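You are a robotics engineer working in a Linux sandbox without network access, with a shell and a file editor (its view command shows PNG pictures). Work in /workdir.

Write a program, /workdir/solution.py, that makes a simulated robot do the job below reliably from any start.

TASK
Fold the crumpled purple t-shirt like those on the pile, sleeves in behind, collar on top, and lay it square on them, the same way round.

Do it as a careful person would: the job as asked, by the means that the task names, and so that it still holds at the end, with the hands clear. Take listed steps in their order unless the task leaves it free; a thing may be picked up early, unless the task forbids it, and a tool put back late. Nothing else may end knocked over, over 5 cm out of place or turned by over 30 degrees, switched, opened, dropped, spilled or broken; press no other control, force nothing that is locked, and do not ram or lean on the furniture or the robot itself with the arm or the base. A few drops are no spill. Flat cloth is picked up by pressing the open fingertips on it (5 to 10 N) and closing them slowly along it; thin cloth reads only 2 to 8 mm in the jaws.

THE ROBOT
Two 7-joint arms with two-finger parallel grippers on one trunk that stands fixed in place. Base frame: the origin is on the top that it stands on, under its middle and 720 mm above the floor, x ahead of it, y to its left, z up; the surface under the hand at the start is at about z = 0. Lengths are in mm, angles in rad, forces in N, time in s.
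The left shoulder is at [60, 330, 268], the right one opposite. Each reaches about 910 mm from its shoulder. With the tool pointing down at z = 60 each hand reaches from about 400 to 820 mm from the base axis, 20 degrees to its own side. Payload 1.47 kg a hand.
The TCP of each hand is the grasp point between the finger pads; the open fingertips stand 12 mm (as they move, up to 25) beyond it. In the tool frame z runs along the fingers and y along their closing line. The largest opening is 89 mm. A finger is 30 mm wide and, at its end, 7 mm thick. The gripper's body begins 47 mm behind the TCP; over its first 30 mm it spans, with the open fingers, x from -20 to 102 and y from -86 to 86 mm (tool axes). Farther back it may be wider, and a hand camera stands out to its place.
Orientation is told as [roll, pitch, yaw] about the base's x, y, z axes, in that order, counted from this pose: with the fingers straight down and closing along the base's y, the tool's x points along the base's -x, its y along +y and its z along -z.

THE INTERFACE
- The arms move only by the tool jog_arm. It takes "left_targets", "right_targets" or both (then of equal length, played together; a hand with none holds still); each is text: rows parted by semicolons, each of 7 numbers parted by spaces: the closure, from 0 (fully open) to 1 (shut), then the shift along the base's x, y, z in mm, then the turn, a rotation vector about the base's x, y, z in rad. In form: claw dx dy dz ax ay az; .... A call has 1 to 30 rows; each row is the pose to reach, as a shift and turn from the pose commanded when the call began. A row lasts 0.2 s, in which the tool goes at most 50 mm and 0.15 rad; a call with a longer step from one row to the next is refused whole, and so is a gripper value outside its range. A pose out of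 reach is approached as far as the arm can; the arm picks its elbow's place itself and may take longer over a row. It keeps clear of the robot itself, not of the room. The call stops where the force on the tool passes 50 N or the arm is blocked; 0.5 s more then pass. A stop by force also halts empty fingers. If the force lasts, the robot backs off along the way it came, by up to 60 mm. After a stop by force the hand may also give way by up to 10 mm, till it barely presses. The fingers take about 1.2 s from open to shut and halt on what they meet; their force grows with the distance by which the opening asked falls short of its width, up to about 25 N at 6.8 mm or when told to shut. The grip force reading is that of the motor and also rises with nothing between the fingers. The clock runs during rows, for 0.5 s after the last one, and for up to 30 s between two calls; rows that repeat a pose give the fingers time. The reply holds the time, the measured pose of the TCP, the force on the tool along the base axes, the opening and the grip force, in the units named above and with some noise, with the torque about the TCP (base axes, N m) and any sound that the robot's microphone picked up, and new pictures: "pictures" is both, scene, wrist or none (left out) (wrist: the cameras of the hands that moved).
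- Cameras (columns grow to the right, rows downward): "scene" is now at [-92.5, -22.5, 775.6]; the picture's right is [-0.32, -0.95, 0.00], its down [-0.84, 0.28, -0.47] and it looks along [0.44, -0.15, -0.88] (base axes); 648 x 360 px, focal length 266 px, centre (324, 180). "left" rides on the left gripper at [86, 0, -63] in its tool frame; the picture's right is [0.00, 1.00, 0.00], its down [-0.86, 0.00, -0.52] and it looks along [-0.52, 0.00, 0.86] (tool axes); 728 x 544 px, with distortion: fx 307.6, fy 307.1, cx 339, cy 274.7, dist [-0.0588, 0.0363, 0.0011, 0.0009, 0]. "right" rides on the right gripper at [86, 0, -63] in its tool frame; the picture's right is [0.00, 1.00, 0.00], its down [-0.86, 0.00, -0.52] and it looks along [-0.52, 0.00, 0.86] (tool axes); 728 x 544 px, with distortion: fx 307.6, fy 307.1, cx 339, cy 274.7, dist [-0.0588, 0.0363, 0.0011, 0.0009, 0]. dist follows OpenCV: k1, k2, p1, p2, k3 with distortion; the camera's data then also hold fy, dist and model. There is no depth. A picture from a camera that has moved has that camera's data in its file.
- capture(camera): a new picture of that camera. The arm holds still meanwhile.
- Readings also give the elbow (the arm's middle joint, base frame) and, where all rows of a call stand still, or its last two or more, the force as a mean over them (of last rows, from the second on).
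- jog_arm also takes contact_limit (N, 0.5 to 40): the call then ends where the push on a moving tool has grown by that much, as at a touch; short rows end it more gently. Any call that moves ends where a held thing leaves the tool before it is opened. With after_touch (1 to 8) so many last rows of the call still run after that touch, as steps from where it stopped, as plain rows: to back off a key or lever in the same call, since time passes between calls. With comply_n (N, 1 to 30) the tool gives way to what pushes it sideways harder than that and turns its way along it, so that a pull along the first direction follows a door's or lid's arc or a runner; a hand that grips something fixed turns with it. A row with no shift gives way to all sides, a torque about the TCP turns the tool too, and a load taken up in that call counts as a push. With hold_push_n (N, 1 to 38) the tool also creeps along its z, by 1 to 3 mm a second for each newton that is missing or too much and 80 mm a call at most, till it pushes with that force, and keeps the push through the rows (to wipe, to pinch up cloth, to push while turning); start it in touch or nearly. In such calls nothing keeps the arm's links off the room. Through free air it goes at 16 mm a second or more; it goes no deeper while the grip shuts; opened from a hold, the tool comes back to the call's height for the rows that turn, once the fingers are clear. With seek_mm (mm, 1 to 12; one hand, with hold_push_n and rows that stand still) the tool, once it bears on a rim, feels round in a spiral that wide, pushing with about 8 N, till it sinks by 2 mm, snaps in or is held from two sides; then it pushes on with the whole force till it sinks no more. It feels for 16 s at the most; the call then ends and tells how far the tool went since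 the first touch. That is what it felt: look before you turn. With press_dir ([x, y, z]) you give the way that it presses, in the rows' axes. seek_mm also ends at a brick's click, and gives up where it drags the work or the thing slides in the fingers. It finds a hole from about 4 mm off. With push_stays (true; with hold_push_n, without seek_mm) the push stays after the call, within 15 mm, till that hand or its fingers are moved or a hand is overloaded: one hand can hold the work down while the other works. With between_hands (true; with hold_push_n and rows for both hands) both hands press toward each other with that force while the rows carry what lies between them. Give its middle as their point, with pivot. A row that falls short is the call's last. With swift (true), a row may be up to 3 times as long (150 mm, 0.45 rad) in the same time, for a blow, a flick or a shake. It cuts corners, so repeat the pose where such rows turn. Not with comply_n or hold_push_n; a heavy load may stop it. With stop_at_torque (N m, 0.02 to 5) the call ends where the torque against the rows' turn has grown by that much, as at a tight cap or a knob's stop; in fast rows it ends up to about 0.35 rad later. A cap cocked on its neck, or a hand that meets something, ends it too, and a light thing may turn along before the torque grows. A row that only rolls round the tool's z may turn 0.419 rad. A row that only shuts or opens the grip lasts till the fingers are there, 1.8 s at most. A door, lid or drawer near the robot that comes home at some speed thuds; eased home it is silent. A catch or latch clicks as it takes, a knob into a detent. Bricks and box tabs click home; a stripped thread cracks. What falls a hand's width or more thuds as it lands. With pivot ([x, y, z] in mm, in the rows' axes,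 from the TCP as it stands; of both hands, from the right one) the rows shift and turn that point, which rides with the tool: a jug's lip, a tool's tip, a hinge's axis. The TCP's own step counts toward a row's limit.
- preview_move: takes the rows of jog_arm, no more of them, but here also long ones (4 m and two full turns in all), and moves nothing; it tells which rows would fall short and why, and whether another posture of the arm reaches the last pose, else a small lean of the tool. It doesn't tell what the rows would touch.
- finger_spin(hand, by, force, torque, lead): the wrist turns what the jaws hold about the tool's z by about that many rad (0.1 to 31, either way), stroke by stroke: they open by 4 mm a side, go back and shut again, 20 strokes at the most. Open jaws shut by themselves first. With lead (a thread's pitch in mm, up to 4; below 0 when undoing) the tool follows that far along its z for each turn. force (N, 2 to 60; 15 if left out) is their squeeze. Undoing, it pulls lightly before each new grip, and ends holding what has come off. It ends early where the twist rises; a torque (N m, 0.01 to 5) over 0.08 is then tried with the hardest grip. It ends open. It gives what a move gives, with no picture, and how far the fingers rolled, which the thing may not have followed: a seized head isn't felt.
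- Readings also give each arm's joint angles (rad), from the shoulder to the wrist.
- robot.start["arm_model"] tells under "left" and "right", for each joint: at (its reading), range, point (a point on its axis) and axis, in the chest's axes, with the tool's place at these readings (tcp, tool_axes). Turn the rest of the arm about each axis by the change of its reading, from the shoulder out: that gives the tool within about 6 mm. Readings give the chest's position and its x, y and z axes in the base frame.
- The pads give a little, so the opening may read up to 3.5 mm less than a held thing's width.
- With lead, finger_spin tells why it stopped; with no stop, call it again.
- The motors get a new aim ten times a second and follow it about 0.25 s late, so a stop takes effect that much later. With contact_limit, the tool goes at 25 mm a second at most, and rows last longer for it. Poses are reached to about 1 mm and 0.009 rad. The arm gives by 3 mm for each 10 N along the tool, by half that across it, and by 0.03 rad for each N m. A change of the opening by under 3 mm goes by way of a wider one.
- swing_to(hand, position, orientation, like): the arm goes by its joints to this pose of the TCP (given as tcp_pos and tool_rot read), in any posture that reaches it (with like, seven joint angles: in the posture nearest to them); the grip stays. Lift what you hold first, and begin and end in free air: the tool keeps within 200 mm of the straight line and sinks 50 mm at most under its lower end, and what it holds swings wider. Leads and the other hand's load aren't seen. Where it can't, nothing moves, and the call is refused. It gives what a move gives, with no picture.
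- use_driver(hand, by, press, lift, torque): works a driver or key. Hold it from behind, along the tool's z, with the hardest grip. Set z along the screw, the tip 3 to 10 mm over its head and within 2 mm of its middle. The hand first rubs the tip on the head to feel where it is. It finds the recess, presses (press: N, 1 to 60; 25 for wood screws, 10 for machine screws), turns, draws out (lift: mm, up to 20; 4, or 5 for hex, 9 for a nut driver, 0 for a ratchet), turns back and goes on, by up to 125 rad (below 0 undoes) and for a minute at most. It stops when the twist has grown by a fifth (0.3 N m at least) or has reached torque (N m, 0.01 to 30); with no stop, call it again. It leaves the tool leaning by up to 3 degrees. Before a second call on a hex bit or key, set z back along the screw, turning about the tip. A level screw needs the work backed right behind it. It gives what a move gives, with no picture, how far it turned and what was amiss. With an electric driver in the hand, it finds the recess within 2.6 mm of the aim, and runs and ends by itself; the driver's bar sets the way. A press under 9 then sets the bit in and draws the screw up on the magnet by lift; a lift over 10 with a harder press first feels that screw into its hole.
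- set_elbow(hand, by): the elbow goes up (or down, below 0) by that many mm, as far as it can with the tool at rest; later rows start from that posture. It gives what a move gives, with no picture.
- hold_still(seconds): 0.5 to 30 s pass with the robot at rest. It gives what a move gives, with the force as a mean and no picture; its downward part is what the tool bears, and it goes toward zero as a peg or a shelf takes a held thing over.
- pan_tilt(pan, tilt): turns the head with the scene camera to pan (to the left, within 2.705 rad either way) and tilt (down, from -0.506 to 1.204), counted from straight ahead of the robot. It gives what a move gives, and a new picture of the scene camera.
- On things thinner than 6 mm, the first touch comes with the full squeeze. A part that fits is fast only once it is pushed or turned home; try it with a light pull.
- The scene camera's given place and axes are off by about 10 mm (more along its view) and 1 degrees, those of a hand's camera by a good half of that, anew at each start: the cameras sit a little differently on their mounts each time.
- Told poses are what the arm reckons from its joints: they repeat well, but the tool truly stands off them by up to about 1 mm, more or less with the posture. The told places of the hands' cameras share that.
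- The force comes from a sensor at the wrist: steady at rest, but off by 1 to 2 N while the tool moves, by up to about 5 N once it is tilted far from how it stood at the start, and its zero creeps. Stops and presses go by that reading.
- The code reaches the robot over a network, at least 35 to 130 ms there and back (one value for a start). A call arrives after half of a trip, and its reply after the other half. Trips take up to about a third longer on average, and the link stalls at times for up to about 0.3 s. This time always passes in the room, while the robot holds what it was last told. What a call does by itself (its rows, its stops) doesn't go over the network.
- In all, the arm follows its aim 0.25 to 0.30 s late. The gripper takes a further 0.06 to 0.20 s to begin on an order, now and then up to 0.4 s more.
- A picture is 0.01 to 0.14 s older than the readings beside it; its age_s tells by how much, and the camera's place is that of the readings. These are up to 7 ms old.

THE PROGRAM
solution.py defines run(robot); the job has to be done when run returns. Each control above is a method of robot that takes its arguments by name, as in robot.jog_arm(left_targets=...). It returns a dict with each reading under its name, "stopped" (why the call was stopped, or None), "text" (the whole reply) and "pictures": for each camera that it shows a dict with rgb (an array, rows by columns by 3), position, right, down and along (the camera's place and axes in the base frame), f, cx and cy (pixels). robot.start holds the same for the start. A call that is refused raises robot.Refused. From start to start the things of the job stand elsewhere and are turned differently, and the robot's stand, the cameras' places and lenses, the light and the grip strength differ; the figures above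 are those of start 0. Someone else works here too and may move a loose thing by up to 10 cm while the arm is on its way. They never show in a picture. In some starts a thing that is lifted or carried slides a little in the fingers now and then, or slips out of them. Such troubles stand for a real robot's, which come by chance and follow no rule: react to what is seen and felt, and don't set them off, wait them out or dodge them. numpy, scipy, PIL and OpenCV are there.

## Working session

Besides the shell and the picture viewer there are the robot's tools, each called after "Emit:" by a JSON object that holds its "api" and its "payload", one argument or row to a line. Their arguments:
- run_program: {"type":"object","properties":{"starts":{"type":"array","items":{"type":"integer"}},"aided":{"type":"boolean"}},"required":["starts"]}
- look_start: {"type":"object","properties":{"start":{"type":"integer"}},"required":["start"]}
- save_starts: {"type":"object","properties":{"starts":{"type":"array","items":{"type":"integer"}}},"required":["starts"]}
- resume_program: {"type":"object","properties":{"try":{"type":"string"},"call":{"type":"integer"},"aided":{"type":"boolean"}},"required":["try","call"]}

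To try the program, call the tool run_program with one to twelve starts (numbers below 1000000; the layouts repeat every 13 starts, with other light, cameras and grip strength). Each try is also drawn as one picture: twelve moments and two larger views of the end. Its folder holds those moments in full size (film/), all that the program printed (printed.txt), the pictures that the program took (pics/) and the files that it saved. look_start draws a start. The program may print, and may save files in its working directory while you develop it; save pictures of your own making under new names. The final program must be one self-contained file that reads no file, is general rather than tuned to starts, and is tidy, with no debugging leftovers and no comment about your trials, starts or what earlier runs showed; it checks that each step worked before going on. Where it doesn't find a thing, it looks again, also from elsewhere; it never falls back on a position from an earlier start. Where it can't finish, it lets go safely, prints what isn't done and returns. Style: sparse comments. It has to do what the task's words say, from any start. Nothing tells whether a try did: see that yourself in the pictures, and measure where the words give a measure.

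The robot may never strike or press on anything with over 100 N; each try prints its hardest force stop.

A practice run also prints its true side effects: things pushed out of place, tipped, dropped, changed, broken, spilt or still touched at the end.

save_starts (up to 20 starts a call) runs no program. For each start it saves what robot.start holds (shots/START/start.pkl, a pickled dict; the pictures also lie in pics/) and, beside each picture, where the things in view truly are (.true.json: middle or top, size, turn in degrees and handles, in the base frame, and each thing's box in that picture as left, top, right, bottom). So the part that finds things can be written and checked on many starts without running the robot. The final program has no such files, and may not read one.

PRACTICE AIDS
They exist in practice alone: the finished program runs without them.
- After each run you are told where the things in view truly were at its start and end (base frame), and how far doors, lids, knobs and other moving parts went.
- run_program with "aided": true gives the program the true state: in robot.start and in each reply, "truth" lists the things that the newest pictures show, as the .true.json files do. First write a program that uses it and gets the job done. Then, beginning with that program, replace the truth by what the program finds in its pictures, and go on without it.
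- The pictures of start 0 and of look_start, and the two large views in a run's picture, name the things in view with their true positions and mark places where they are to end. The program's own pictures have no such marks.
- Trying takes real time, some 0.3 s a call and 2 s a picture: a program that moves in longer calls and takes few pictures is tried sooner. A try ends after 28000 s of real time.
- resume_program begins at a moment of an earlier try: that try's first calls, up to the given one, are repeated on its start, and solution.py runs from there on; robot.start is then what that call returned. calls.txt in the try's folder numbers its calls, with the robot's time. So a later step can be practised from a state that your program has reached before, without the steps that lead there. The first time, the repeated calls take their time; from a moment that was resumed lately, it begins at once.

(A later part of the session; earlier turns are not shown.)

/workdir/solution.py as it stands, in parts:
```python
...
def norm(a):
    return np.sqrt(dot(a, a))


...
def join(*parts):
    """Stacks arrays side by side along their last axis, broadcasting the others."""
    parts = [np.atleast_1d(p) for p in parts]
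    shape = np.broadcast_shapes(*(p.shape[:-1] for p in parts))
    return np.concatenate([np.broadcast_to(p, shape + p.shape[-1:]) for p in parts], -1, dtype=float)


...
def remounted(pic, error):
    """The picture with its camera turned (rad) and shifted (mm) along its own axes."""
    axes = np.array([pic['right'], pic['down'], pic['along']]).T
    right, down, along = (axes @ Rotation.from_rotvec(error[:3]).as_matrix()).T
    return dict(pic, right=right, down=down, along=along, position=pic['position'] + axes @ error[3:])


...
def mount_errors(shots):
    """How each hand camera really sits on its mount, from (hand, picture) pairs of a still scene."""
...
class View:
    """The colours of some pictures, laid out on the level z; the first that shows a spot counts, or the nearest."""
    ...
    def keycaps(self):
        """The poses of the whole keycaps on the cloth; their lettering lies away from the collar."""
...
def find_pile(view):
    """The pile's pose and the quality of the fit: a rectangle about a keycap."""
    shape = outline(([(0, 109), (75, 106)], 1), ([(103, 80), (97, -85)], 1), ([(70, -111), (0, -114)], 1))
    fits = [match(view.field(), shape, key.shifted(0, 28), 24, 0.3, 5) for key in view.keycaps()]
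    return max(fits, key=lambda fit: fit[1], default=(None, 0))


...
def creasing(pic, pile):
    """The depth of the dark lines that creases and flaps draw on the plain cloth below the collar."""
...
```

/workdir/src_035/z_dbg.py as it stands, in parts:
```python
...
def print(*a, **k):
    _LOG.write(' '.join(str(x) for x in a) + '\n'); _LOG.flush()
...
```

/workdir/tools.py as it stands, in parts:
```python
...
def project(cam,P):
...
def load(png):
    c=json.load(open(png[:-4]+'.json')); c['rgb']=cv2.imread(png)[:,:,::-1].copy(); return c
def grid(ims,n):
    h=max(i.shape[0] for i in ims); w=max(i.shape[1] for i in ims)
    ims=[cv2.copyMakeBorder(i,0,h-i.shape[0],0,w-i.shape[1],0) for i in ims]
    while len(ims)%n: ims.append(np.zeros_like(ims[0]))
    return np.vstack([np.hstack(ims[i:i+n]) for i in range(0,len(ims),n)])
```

```bash
cd /workdir; cp solution.py final_036.py; rm -rf src_036; cp -r src src_036; grep -n "print(" solution.py
```

```text
991:                    print(trouble)
1357:        print('the shirt does not lie neatly on the pile')
1413:                print(trouble)
1425:                        print('the shirt was not found')
1439:                print(trouble)
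1453:                print(trouble if attempt < tries else f'Not done: {trouble}')
```

Emit:
{"api": "run_program", "payload": {
  "starts": [247,248,249,250,251,252,253,254,255,256,257,258],
  "aided": false
}}

```text
start 247: the program ran to its end; ended at 383 s after 172 calls; force stops 0; side effects: none; picture: runs/036_start247/film.png
truly, at the start (base frame, mm): purple t-shirt middle [333.0, -56.0, 24.0], its own corners (two of the hem, then the upper outer ends) [[333.0, 13.0, 1.0], [332.0, -13.0, 2.0], [282.0, -81.0, 1.0], [453.0, -1.0, 1.0]], the middle of its top edge [374.0, -110.0, 2.0], 20% lying open; folded purple t-shirt middle [349.0, 255.0, 31.0], turned -179.0 degrees; folded purple t-shirt middle [353.0, 258.0, 10.0], turned 179.0 degrees
truly, at the end (base frame, mm): purple t-shirt middle [343.0, 256.0, 53.0], its own corners (two of the hem, then the upper outer ends) [[316.0, 152.0, 43.0], [294.0, 136.0, 42.0], [373.0, 241.0, 57.0], [343.0, 241.0, 42.0]], the middle of its top edge [349.0, 136.0, 53.0], 27% lying open; folded purple t-shirt middle [349.0, 255.0, 31.0], turned -179.0 degrees; folded purple t-shirt middle [353.0, 258.0, 10.0], turned 179.0 degrees

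start 248: the program ran to its end; ended at 286 s after 134 calls; force stops 0; side effects: none; picture: runs/036_start248/film.png
truly, at the start (base frame, mm): purple t-shirt middle [394.0, -85.0, 24.0], its own corners (two of the hem, then the upper outer ends) [[364.0, -22.0, 1.0], [374.0, -46.0, 2.0], [359.0, -129.0, 1.0], [477.0, 18.0, 1.0]], the middle of its top edge [454.0, -115.0, 2.0], 20% lying open; folded purple t-shirt middle [449.0, 256.0, 31.0], turned -179.0 degrees; folded purple t-shirt middle [452.0, 259.0, 10.0], turned 179.0 degrees
truly, at the end (base frame, mm): purple t-shirt middle [442.0, 264.0, 54.0], its own corners (two of the hem, then the upper outer ends) [[388.0, 183.0, 43.0], [350.0, 151.0, 16.0], [467.0, 260.0, 55.0], [445.0, 235.0, 42.0]], the middle of its top edge [447.0, 153.0, 50.0], 27% lying open; folded purple t-shirt middle [449.0, 256.0, 31.0], turned -179.0 degrees; folded purple t-shirt middle [452.0, 259.0, 10.0], turned 179.0 degrees

start 249: the program ran to its end; ended at 332 s after 158 calls; force stops 0; side effects: none; picture: runs/036_start249/film.png
truly, at the start (base frame, mm): purple t-shirt middle [458.0, 153.0, 24.0], its own corners (two of the hem, then the upper outer ends) [[424.0, 213.0, 1.0], [436.0, 191.0, 2.0], [426.0, 107.0, 1.0], [534.0, 262.0, 1.0]], the middle of its top edge [520.0, 127.0, 2.0], 21% lying open; folded purple t-shirt middle [278.0, 427.0, 31.0], turned -134.0 degrees; folded purple t-shirt middle [279.0, 432.0, 10.0], turned -136.0 degrees
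truly, at the end (base frame, mm): purple t-shirt middle [281.0, 435.0, 53.0], its own corners (two of the hem, then the upper outer ends) [[380.0, 378.0, 43.0], [325.0, 334.0, 43.0], [307.0, 437.0, 42.0], [280.0, 393.0, 55.0]], the middle of its top edge [373.0, 348.0, 45.0], 28% lying open; folded purple t-shirt middle [291.0, 429.0, 10.0], turned -134.0 degrees

start 250: the program ran to its end; ended at 1736 s after 726 calls; force stops 0; side effects: none; picture: runs/036_start250/film.png
truly, at the start (base frame, mm): purple t-shirt middle [162.0, -144.0, 24.0], its own corners (two of the hem, then the upper outer ends) [[209.0, -94.0, 1.0], [191.0, -112.0, 2.0], [108.0, -128.0, 1.0], [287.0, -185.0, 1.0]], the middle of its top edge [155.0, -211.0, 2.0], 21% lying open; folded purple t-shirt middle [427.0, 75.0, 31.0], turned 136.0 degrees; folded purple t-shirt middle [432.0, 75.0, 10.0], turned 134.0 degrees
truly, at the end (base frame, mm): purple t-shirt middle [245.0, 142.0, 11.0], its own corners (two of the hem, then the upper outer ends) [[308.0, 126.0, 2.0], [162.0, -34.0, 2.0], [248.0, -82.0, 6.0], [295.0, 422.0, 2.0]], the middle of its top edge [300.0, 143.0, 22.0], 40% lying open
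the shirt does not lie neatly on the pile
a pinch caught too little cloth
the shirt does not lie neatly on the pile
the shirt has moved
the shirt has moved
the shirt has moved
Not done: the shirt is not folded

start 251: the program ran to its end; ended at 290 s after 134 calls; force stops 0; side effects: none; picture: runs/036_start251/film.png
truly, at the start (base frame, mm): purple t-shirt middle [455.0, -39.0, 24.0], its own corners (two of the hem, then the upper outer ends) [[462.0, 30.0, 1.0], [459.0, 4.0, 2.0], [402.0, -58.0, 1.0], [580.0, 5.0, 1.0]], the middle of its top edge [490.0, -96.0, 2.0], 20% lying open; folded purple t-shirt middle [549.0, 256.0, 31.0], turned -179.0 degrees; folded purple t-shirt middle [552.0, 259.0, 10.0], turned 179.0 degrees
truly, at the end (base frame, mm): purple t-shirt middle [547.0, 256.0, 53.0], its own corners (two of the hem, then the upper outer ends) [[565.0, 163.0, 43.0], [482.0, 161.0, 47.0], [573.0, 248.0, 50.0], [525.0, 220.0, 49.0]], the middle of its top edge [537.0, 130.0, 41.0], 29% lying open; folded purple t-shirt middle [549.0, 256.0, 31.0], turned -179.0 degrees; folded purple t-shirt middle [552.0, 259.0, 10.0], turned 179.0 degrees

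start 252: the program ran to its end; ended at 315 s after 136 calls; force stops 0; side effects: none; picture: runs/036_start252/film.png
truly, at the start (base frame, mm): purple t-shirt middle [198.0, -144.0, 24.0], its own corners (two of the hem, then the upper outer ends) [[266.0, -131.0, 1.0], [240.0, -135.0, 2.0], [164.0, -99.0, 1.0], [276.0, -250.0, 1.0]], the middle of its top edge [153.0, -194.0, 2.0], 21% lying open; folded purple t-shirt middle [505.0, -249.0, 31.0], turned 91.0 degrees; folded purple t-shirt middle [508.0, -253.0, 10.0], turned 89.0 degrees
truly, at the end (base frame, mm): purple t-shirt middle [511.0, -244.0, 53.0], its own corners (two of the hem, then the upper outer ends) [[448.0, -332.0, 46.0], [436.0, -257.0, 43.0], [480.0, -278.0, 42.0], [482.0, -236.0, 56.0]], the middle of its top edge [376.0, -236.0, 36.0], 30% lying open; folded purple t-shirt middle [505.0, -249.0, 31.0], turned 91.0 degrees; folded purple t-shirt middle [508.0, -253.0, 10.0], turned 89.0 degrees

start 253: the program ran to its end; ended at 294 s after 134 calls; force stops 0; side effects: none; picture: runs/036_start253/film.png
truly, at the start (base frame, mm): purple t-shirt middle [323.0, -51.0, 24.0], its own corners (two of the hem, then the upper outer ends) [[315.0, 18.0, 1.0], [317.0, -8.0, 2.0], [276.0, -82.0, 1.0], [435.0, 20.0, 1.0]], the middle of its top edge [371.0, -99.0, 2.0], 21% lying open; folded purple t-shirt middle [349.0, 256.0, 31.0], turned -179.0 degrees; folded purple t-shirt middle [352.0, 258.0, 10.0], turned 179.0 degrees
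truly, at the end (base frame, mm): purple t-shirt middle [350.0, 271.0, 52.0], its own corners (two of the hem, then the upper outer ends) [[347.0, 178.0, 45.0], [261.0, 145.0, 41.0], [378.0, 255.0, 51.0], [341.0, 273.0, 43.0]], the middle of its top edge [350.0, 156.0, 50.0], 31% lying open; folded purple t-shirt middle [349.0, 256.0, 31.0], turned -179.0 degrees; folded purple t-shirt middle [352.0, 258.0, 10.0], turned 179.0 degrees

start 254: the program ran to its end; ended at 1162 s after 509 calls; force stops 0; side effects: none; picture: runs/036_start254/film.png
truly, at the start (base frame, mm): purple t-shirt middle [484.0, 322.0, 24.0], its own corners (two of the hem, then the upper outer ends) [[421.0, 351.0, 1.0], [444.0, 339.0, 2.0], [485.0, 265.0, 1.0], [483.0, 454.0, 1.0]], the middle of its top edge [550.0, 337.0, 2.0], 21% lying open; folded purple t-shirt middle [278.0, 569.0, 31.0], turned -134.0 degrees; folded purple t-shirt middle [279.0, 573.0, 10.0], turned -136.0 degrees
truly, at the end (base frame, mm): purple t-shirt middle [270.0, 584.0, 52.0], its own corners (two of the hem, then the upper outer ends) [[361.0, 537.0, 43.0], [301.0, 495.0, 43.0], [294.0, 590.0, 42.0], [271.0, 549.0, 51.0]], the middle of its top edge [356.0, 481.0, 43.0], 30% lying open; folded purple t-shirt middle [284.0, 571.0, 31.0], turned -134.0 degrees; folded purple t-shirt middle [285.0, 565.0, 10.0], turned -136.0 degrees
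the shirt does not lie neatly on the pile
a pinch caught too little cloth
a move fell short
a move fell short

start 255: the program ran to its end; ended at 316 s after 137 calls; force stops 0; side effects: none; picture: runs/036_start255/film.png
truly, at the start (base frame, mm): purple t-shirt middle [308.0, -290.0, 24.0], its own corners (two of the hem, then the upper outer ends) [[345.0, -232.0, 1.0], [330.0, -253.0, 2.0], [252.0, -284.0, 1.0], [439.0, -306.0, 1.0]], the middle of its top edge [314.0, -357.0, 2.0], 20% lying open; folded purple t-shirt middle [569.0, -66.0, 31.0], turned 136.0 degrees; folded purple t-shirt middle [573.0, -67.0, 10.0], turned 134.0 degrees
truly, at the end (base frame, mm): purple t-shirt middle [570.0, -63.0, 56.0], its own corners (two of the hem, then the upper outer ends) [[583.0, -156.0, 55.0], [485.0, -128.0, 43.0], [550.0, -80.0, 52.0], [551.0, -70.0, 64.0]], the middle of its top edge [481.0, -132.0, 52.0], 27% lying open

start 256: the program ran to its end; ended at 395 s after 172 calls; force stops 0; side effects: none; picture: runs/036_start256/film.png
truly, at the start (base frame, mm): purple t-shirt middle [494.0, 196.0, 24.0], its own corners (two of the hem, then the upper outer ends) [[428.0, 216.0, 1.0], [452.0, 207.0, 2.0], [504.0, 140.0, 1.0], [474.0, 327.0, 1.0]], the middle of its top edge [557.0, 220.0, 2.0], 21% lying open; folded purple t-shirt middle [349.0, 498.0, 31.0], turned -134.0 degrees; folded purple t-shirt middle [349.0, 503.0, 10.0], turned -136.0 degrees
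truly, at the end (base frame, mm): purple t-shirt middle [351.0, 496.0, 55.0], its own corners (two of the hem, then the upper outer ends) [[450.0, 492.0, 43.0], [399.0, 412.0, 43.0], [356.0, 486.0, 42.0], [373.0, 462.0, 53.0]], the middle of its top edge [435.0, 400.0, 43.0], 27% lying open; folded purple t-shirt middle [349.0, 499.0, 31.0], turned -134.0 degrees; folded purple t-shirt middle [350.0, 491.0, 10.0], turned -137.0 degrees

start 257: the program ran to its end; ended at 490 s after 230 calls; force stops 0; side effects: none; picture: runs/036_start257/film.png
truly, at the start (base frame, mm): purple t-shirt middle [144.0, -153.0, 24.0], its own corners (two of the hem, then the upper outer ends) [[201.0, -115.0, 1.0], [180.0, -128.0, 2.0], [95.0, -126.0, 1.0], [258.0, -221.0, 1.0]], the middle of its top edge [123.0, -218.0, 2.0], 21% lying open; folded purple t-shirt middle [427.0, 5.0, 31.0], turned 136.0 degrees; folded purple t-shirt middle [432.0, 4.0, 10.0], turned 134.0 degrees
truly, at the end (base frame, mm): purple t-shirt middle [446.0, 14.0, 54.0], its own corners (two of the hem, then the upper outer ends) [[399.0, -89.0, 44.0], [372.0, -33.0, 43.0], [446.0, -23.0, 42.0], [407.0, 7.0, 57.0]], the middle of its top edge [348.0, -65.0, 42.0], 29% lying open
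a move fell short

start 258: the program ran to its end; ended at 353 s after 159 calls; force stops 0; side effects: none; picture: runs/036_start258/film.png
truly, at the start (base frame, mm): purple t-shirt middle [425.0, 311.0, 24.0], its own corners (two of the hem, then the upper outer ends) [[370.0, 353.0, 1.0], [390.0, 337.0, 2.0], [414.0, 256.0, 1.0], [452.0, 441.0, 1.0]], the middle of its top edge [492.0, 312.0, 2.0], 21% lying open; folded purple t-shirt middle [278.0, 569.0, 31.0], turned -134.0 degrees
truly, at the end (base frame, mm): purple t-shirt middle [276.0, 577.0, 53.0], its own corners (two of the hem, then the upper outer ends) [[394.0, 518.0, 43.0], [343.0, 492.0, 43.0], [273.0, 563.0, 42.0], [269.0, 533.0, 51.0]], the middle of its top edge [353.0, 482.0, 51.0], 28% lying open; folded purple t-shirt middle [278.0, 566.0, 31.0], turned -133.0 degrees; folded purple t-shirt middle [280.0, 560.0, 10.0], turned -136.0 degrees
```

```bash
cd /workdir; cat > ends_036.json <<'EOF'
{"247":[349,255,-179],"248":[449,256,-179],"249":[290,424,-134],"251":[549,256,-179],"252":[505,-249,91],"253":[349,256,-179],"254":[284,571,-134],"255":[569,-66,136],"256":[349,499,-134],"257":null,"258":[278,566,-133]}
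EOF
timeout 300 python meas.py v/a.png 036
```

```text
247 size [215. 255.] edges l,fold,r,collar [-5.  1.  5. 10.] stick [4. 2. 3. 2.] turn -1 key [-10. -16.] -9 u 0.72
248 size [209. 252.] edges l,fold,r,collar [-11.  -1.   5.  10.] stick [3. 1. 3. 1.] turn 0 key [-11. -20.] -9 u 0.74
249 size [221. 253.] edges l,fold,r,collar [6. 8. 0. 1.] stick [7. 1. 1. 1.] turn 1 key [  3. -25.] 3 u 0.38
251 size [228. 260.] edges l,fold,r,collar [ 4. -1.  9. 17.] stick [9. 4. 2. 1.] turn -3 key [-2. -8.] -7 u 0.80
252 size [223. 265.] edges l,fold,r,collar [ 0.  1.  8. 20.] stick [15.  3.  2. -0.] turn -1 key [16. -7.] 5 u 0.94
253 size [225. 256.] edges l,fold,r,collar [5. 9. 5. 3.] stick [2. 2. 2. 0.] turn -1 key [  1. -32.] -0 u 0.51
254 size [227. 261.] edges l,fold,r,collar [ 5. 15.  6.  2.] stick [7. 1. 5. 1.] turn -2 key [  9. -25.] -1 u 0.71
255 size [226. 244.] edges l,fold,r,collar [ 3.  2.  8. -2.] stick [4. 1. 4. 8.] turn -1 key [ 13. -22.] 5 u 0.94
256 size [216. 253.] edges l,fold,r,collar [ 2. -4. -1. 13.] stick [ 5.  2.  4. -0.] turn -1 key [  9. -13.] 3 u 0.62
  pile from /193_left.png [517.   9.] -223 packet from /209_left.png 214_right.png
257 size [219. 255.] edges l,fold,r,collar [3. 3. 2. 8.] stick [10.  1.  3.  2.] turn 1 key [  7. -18.] 4 u 0.56
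258 size [217. 256.] edges l,fold,r,collar [ 6.  9. -4.  3.] stick [7. 1. 2. 2.] turn -3 key [  1. -27.] -3 u 0.65
```

View /workdir/v/a.png

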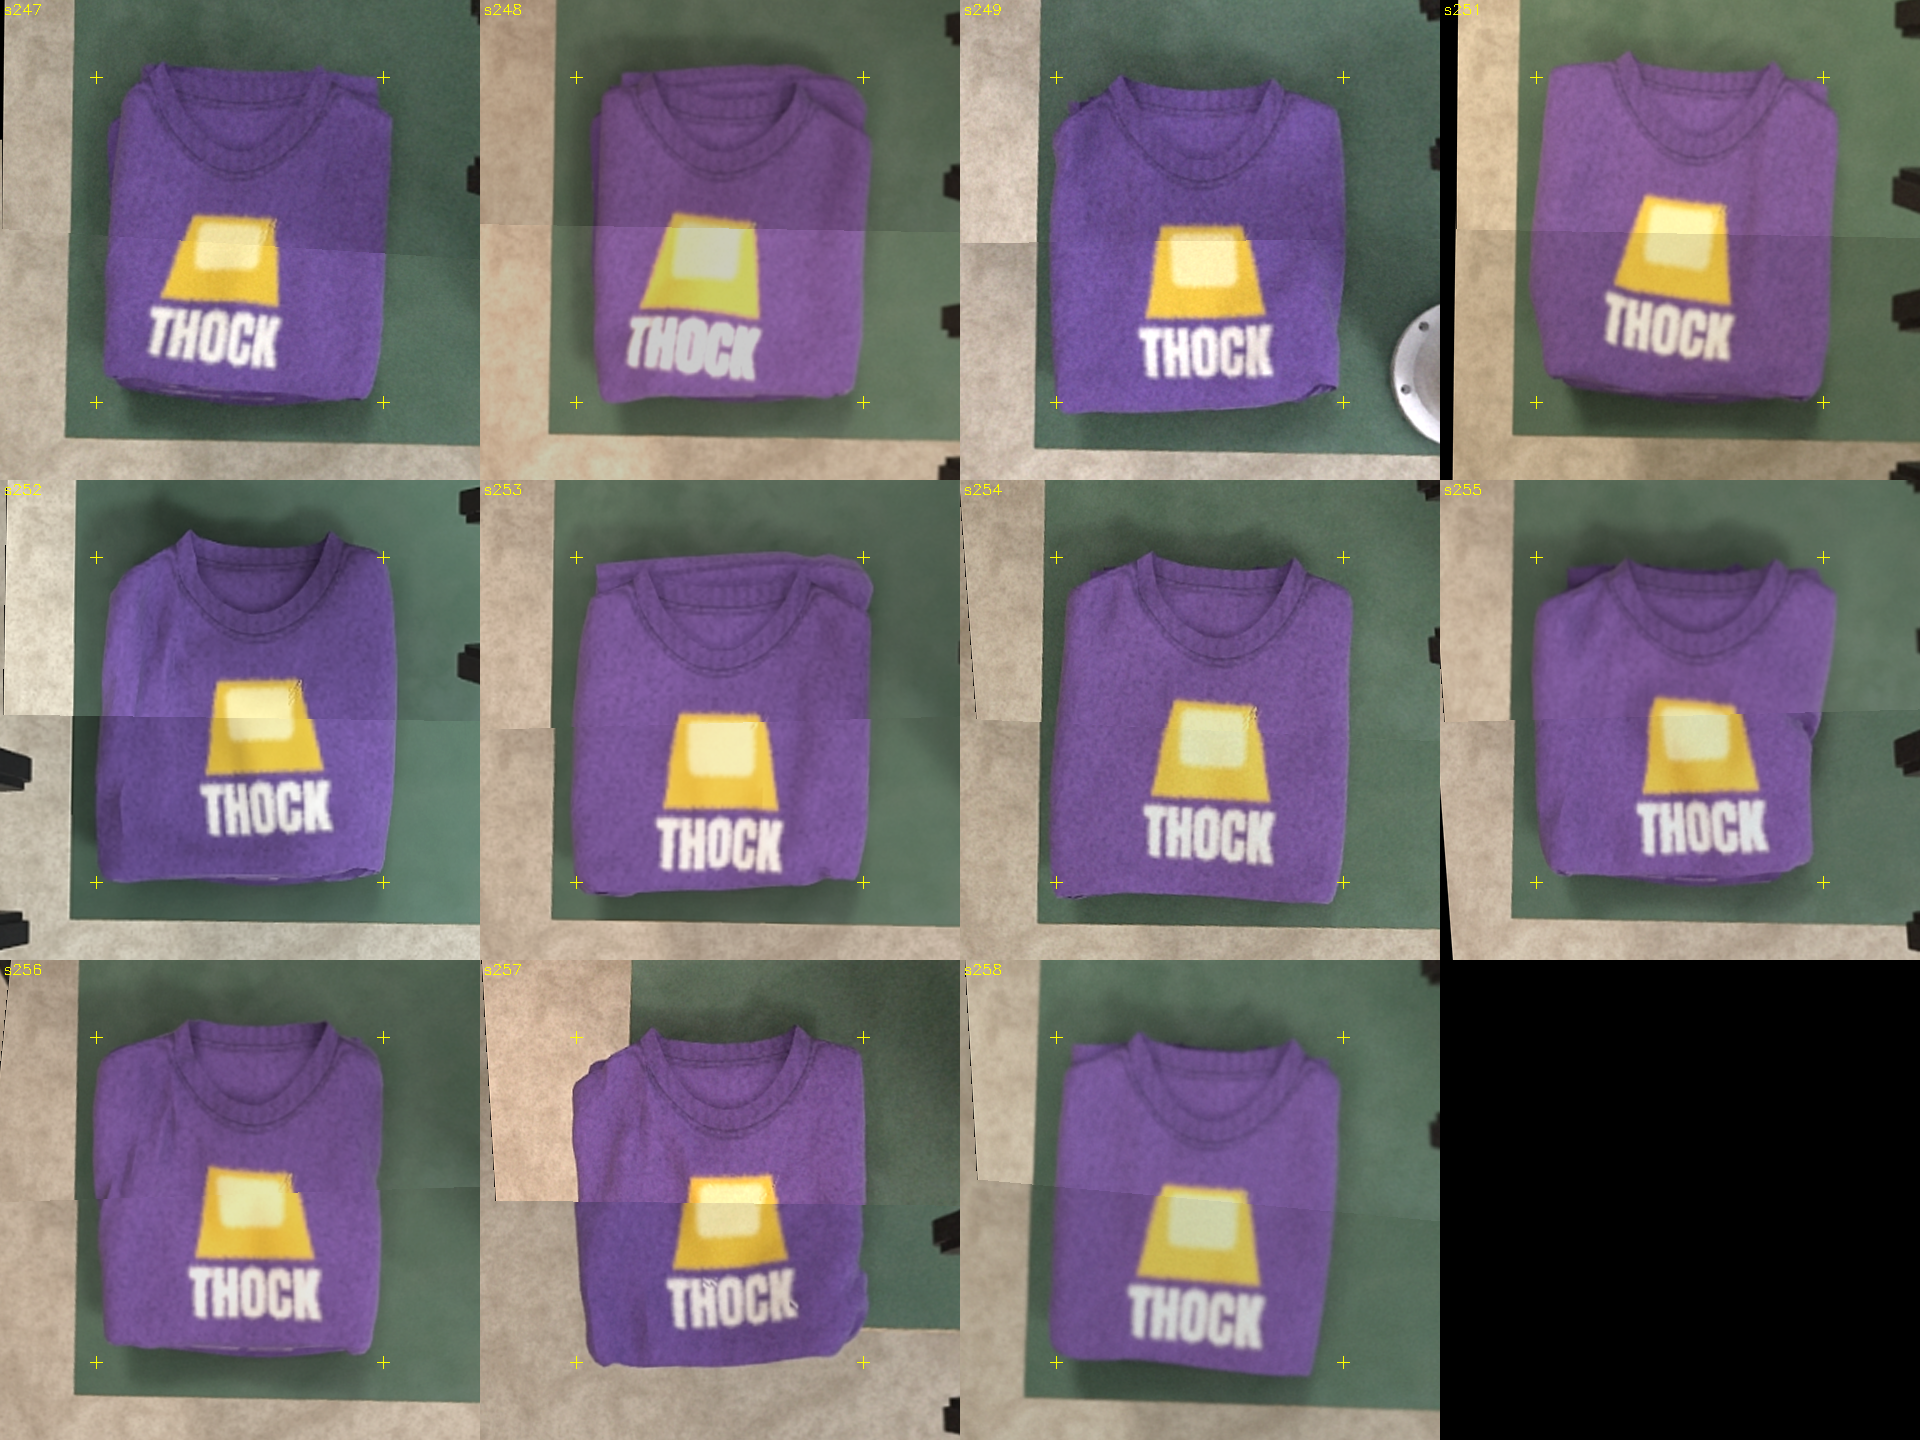

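View /workdir/runs/036_start250/film.png

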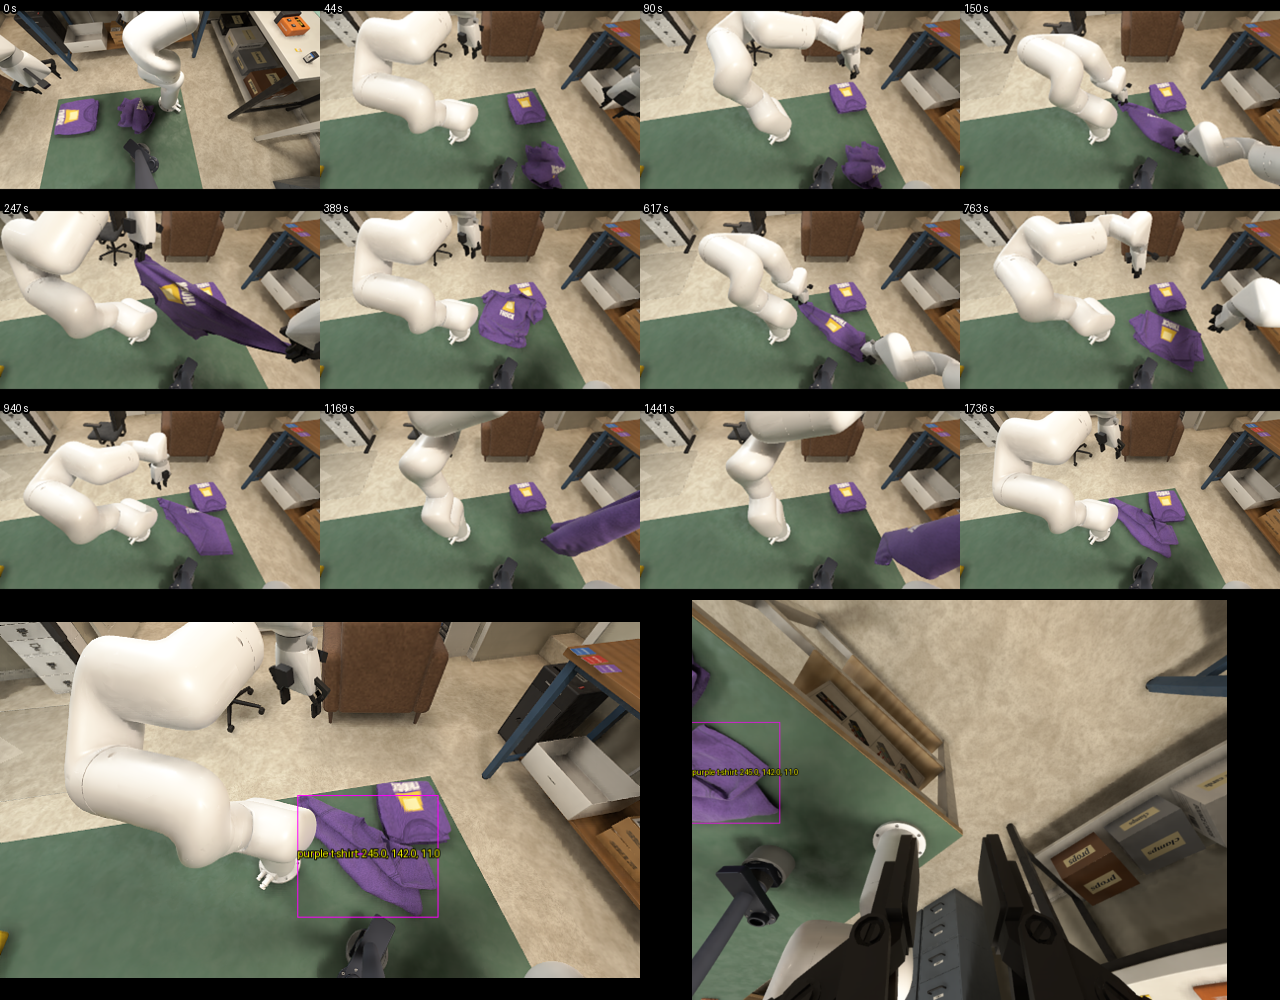

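```bash
cd /workdir; ls runs/036_start250 | head; for d in runs/036_start*; do echo "== $d: $(tr '\n' ';' < $d/printed.txt | cut -c1-300)"; done; head -5 runs/036_start250/calls.txt | cut -c1-250; grep -il "thud\|slip\|left the" runs/036_start*/*.txt; grep -ih "thud\|slip\|left the\|stopp" runs/036_start*/calls.txt | cut -c1-200 | head -20; grep -n "has moved\|too little\|fell short" -B6 solution.py | cut -c1-150
cat > /tmp/r4.py <<'EOF'
import sys,glob; sys.path.insert(0,'/workdir')
import numpy as np, cv2, solution as S
from tools import load, grid
ims=[]
for k in (250,254):
    fs=[f for f in sorted(glob.glob(f'runs/036_start{k}/pics/*.png')) if 'scene' not in f]
    err=S.mount_errors([(int('right' in f),load(f)) for f in fs[:8]]); get=lambda f:S.remounted(load(f),err[int('right' in f)])
    for f in fs[8:]:
        p=get(f)
        if p['position'][2]>480: continue
        v=S.View([p],55); ks=v.keycaps()
        if not ks: continue
        P,q=S.find_pile(v)
        if q<0.3 or S.norm(np.array(p['position'][:2])-P.at)>200: continue
        u=np.arange(-190,190,1.2); A,B=np.meshgrid(u,-u)
        im=cv2.remap(p['rgb'],S.project(p,S.join(P(A,B),55).astype(np.float32)),None,cv2.INTER_LINEAR)[:,:,::-1].copy()
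        cv2.putText(im,f's{k} {f[-13:-4]} c{S.creasing(p,P):.2f}',(3,14),0,.45,(0,255,255),1); ims.append(im)
print(len(ims)); cv2.imwrite('v/b.png',grid(ims[:36],6))
EOF
timeout 400 python /tmp/r4.py
```

```text
calls.txt
film
film.png
pics
printed.txt
solution.py
== runs/036_start247: 
== runs/036_start248: 
== runs/036_start249: 
== runs/036_start250: the shirt does not lie neatly on the pile;a pinch caught too little cloth;the shirt does not lie neatly on the pile;the shirt has moved;the shirt has moved;the shirt has moved;Not done: the shirt is not folded;
== runs/036_start251: 
== runs/036_start252: 
== runs/036_start253: 
== runs/036_start254: the shirt does not lie neatly on the pile;a pinch caught too little cloth;a move fell short;a move fell short;
== runs/036_start255: 
== runs/036_start256: 
== runs/036_start257: a move fell short;
== runs/036_start258: 
1 2.1 s swing_to
2 4.1 s swing_to
3 8.1 s swing_to
4 9.3 s pan_tilt
5 11.2 s pan_tilt
266-                    for c, p, r in part)
267-                self.claws[h], base[h] = part[-1][0], part[-1][1:]
268-            reply = self.call('jog_arm', **targets, **options)
269-            if reply['stopped']:
270-                raise Failed(f'a move was stopped: {reply["stopped"]}')
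271-            if 'hold_push_n' not in options and any(norm(self.read(h, 'tcp_pos') - base[h][0]) > 20 for h in hands):
272:                raise Failed('a move fell short')
--
1041-        above = raised(state, HOVER)
1042-        if len(hands) == 2:
1043-            above[:, :2] += np.outer(SIDES, unit(state[LEFT, :2] - state[RIGHT, :2])) * 35
1044-        self.body.travel(above)
1045-        bare = View([self.picture(hands[0])], view.z).kind == GREEN
1046-        if (bare & (depth_in(view.cloth & self.table) > 16)).sum() * RES ** 2 > 2500:
1047:            raise Failed('the shirt has moved')
1048-        self.body.glide(hands, [raised(state, 85), raised(state, 35), raised(state, 5)], claw, step=45)
1049-        self.body.grip(hands, [*np.linspace(claw, 1, 4)[1:], 1], hold_push_n=6)
1050-        gaps = np.array([self.body.read(h, 'finger_gap') for h in hands])
1051-        self.missed = bool(np.any(gaps < (THINNEST if self.missed else least)))
1052-        if self.missed:
1053:            raise Failed('a pinch caught too little cloth')
38
```

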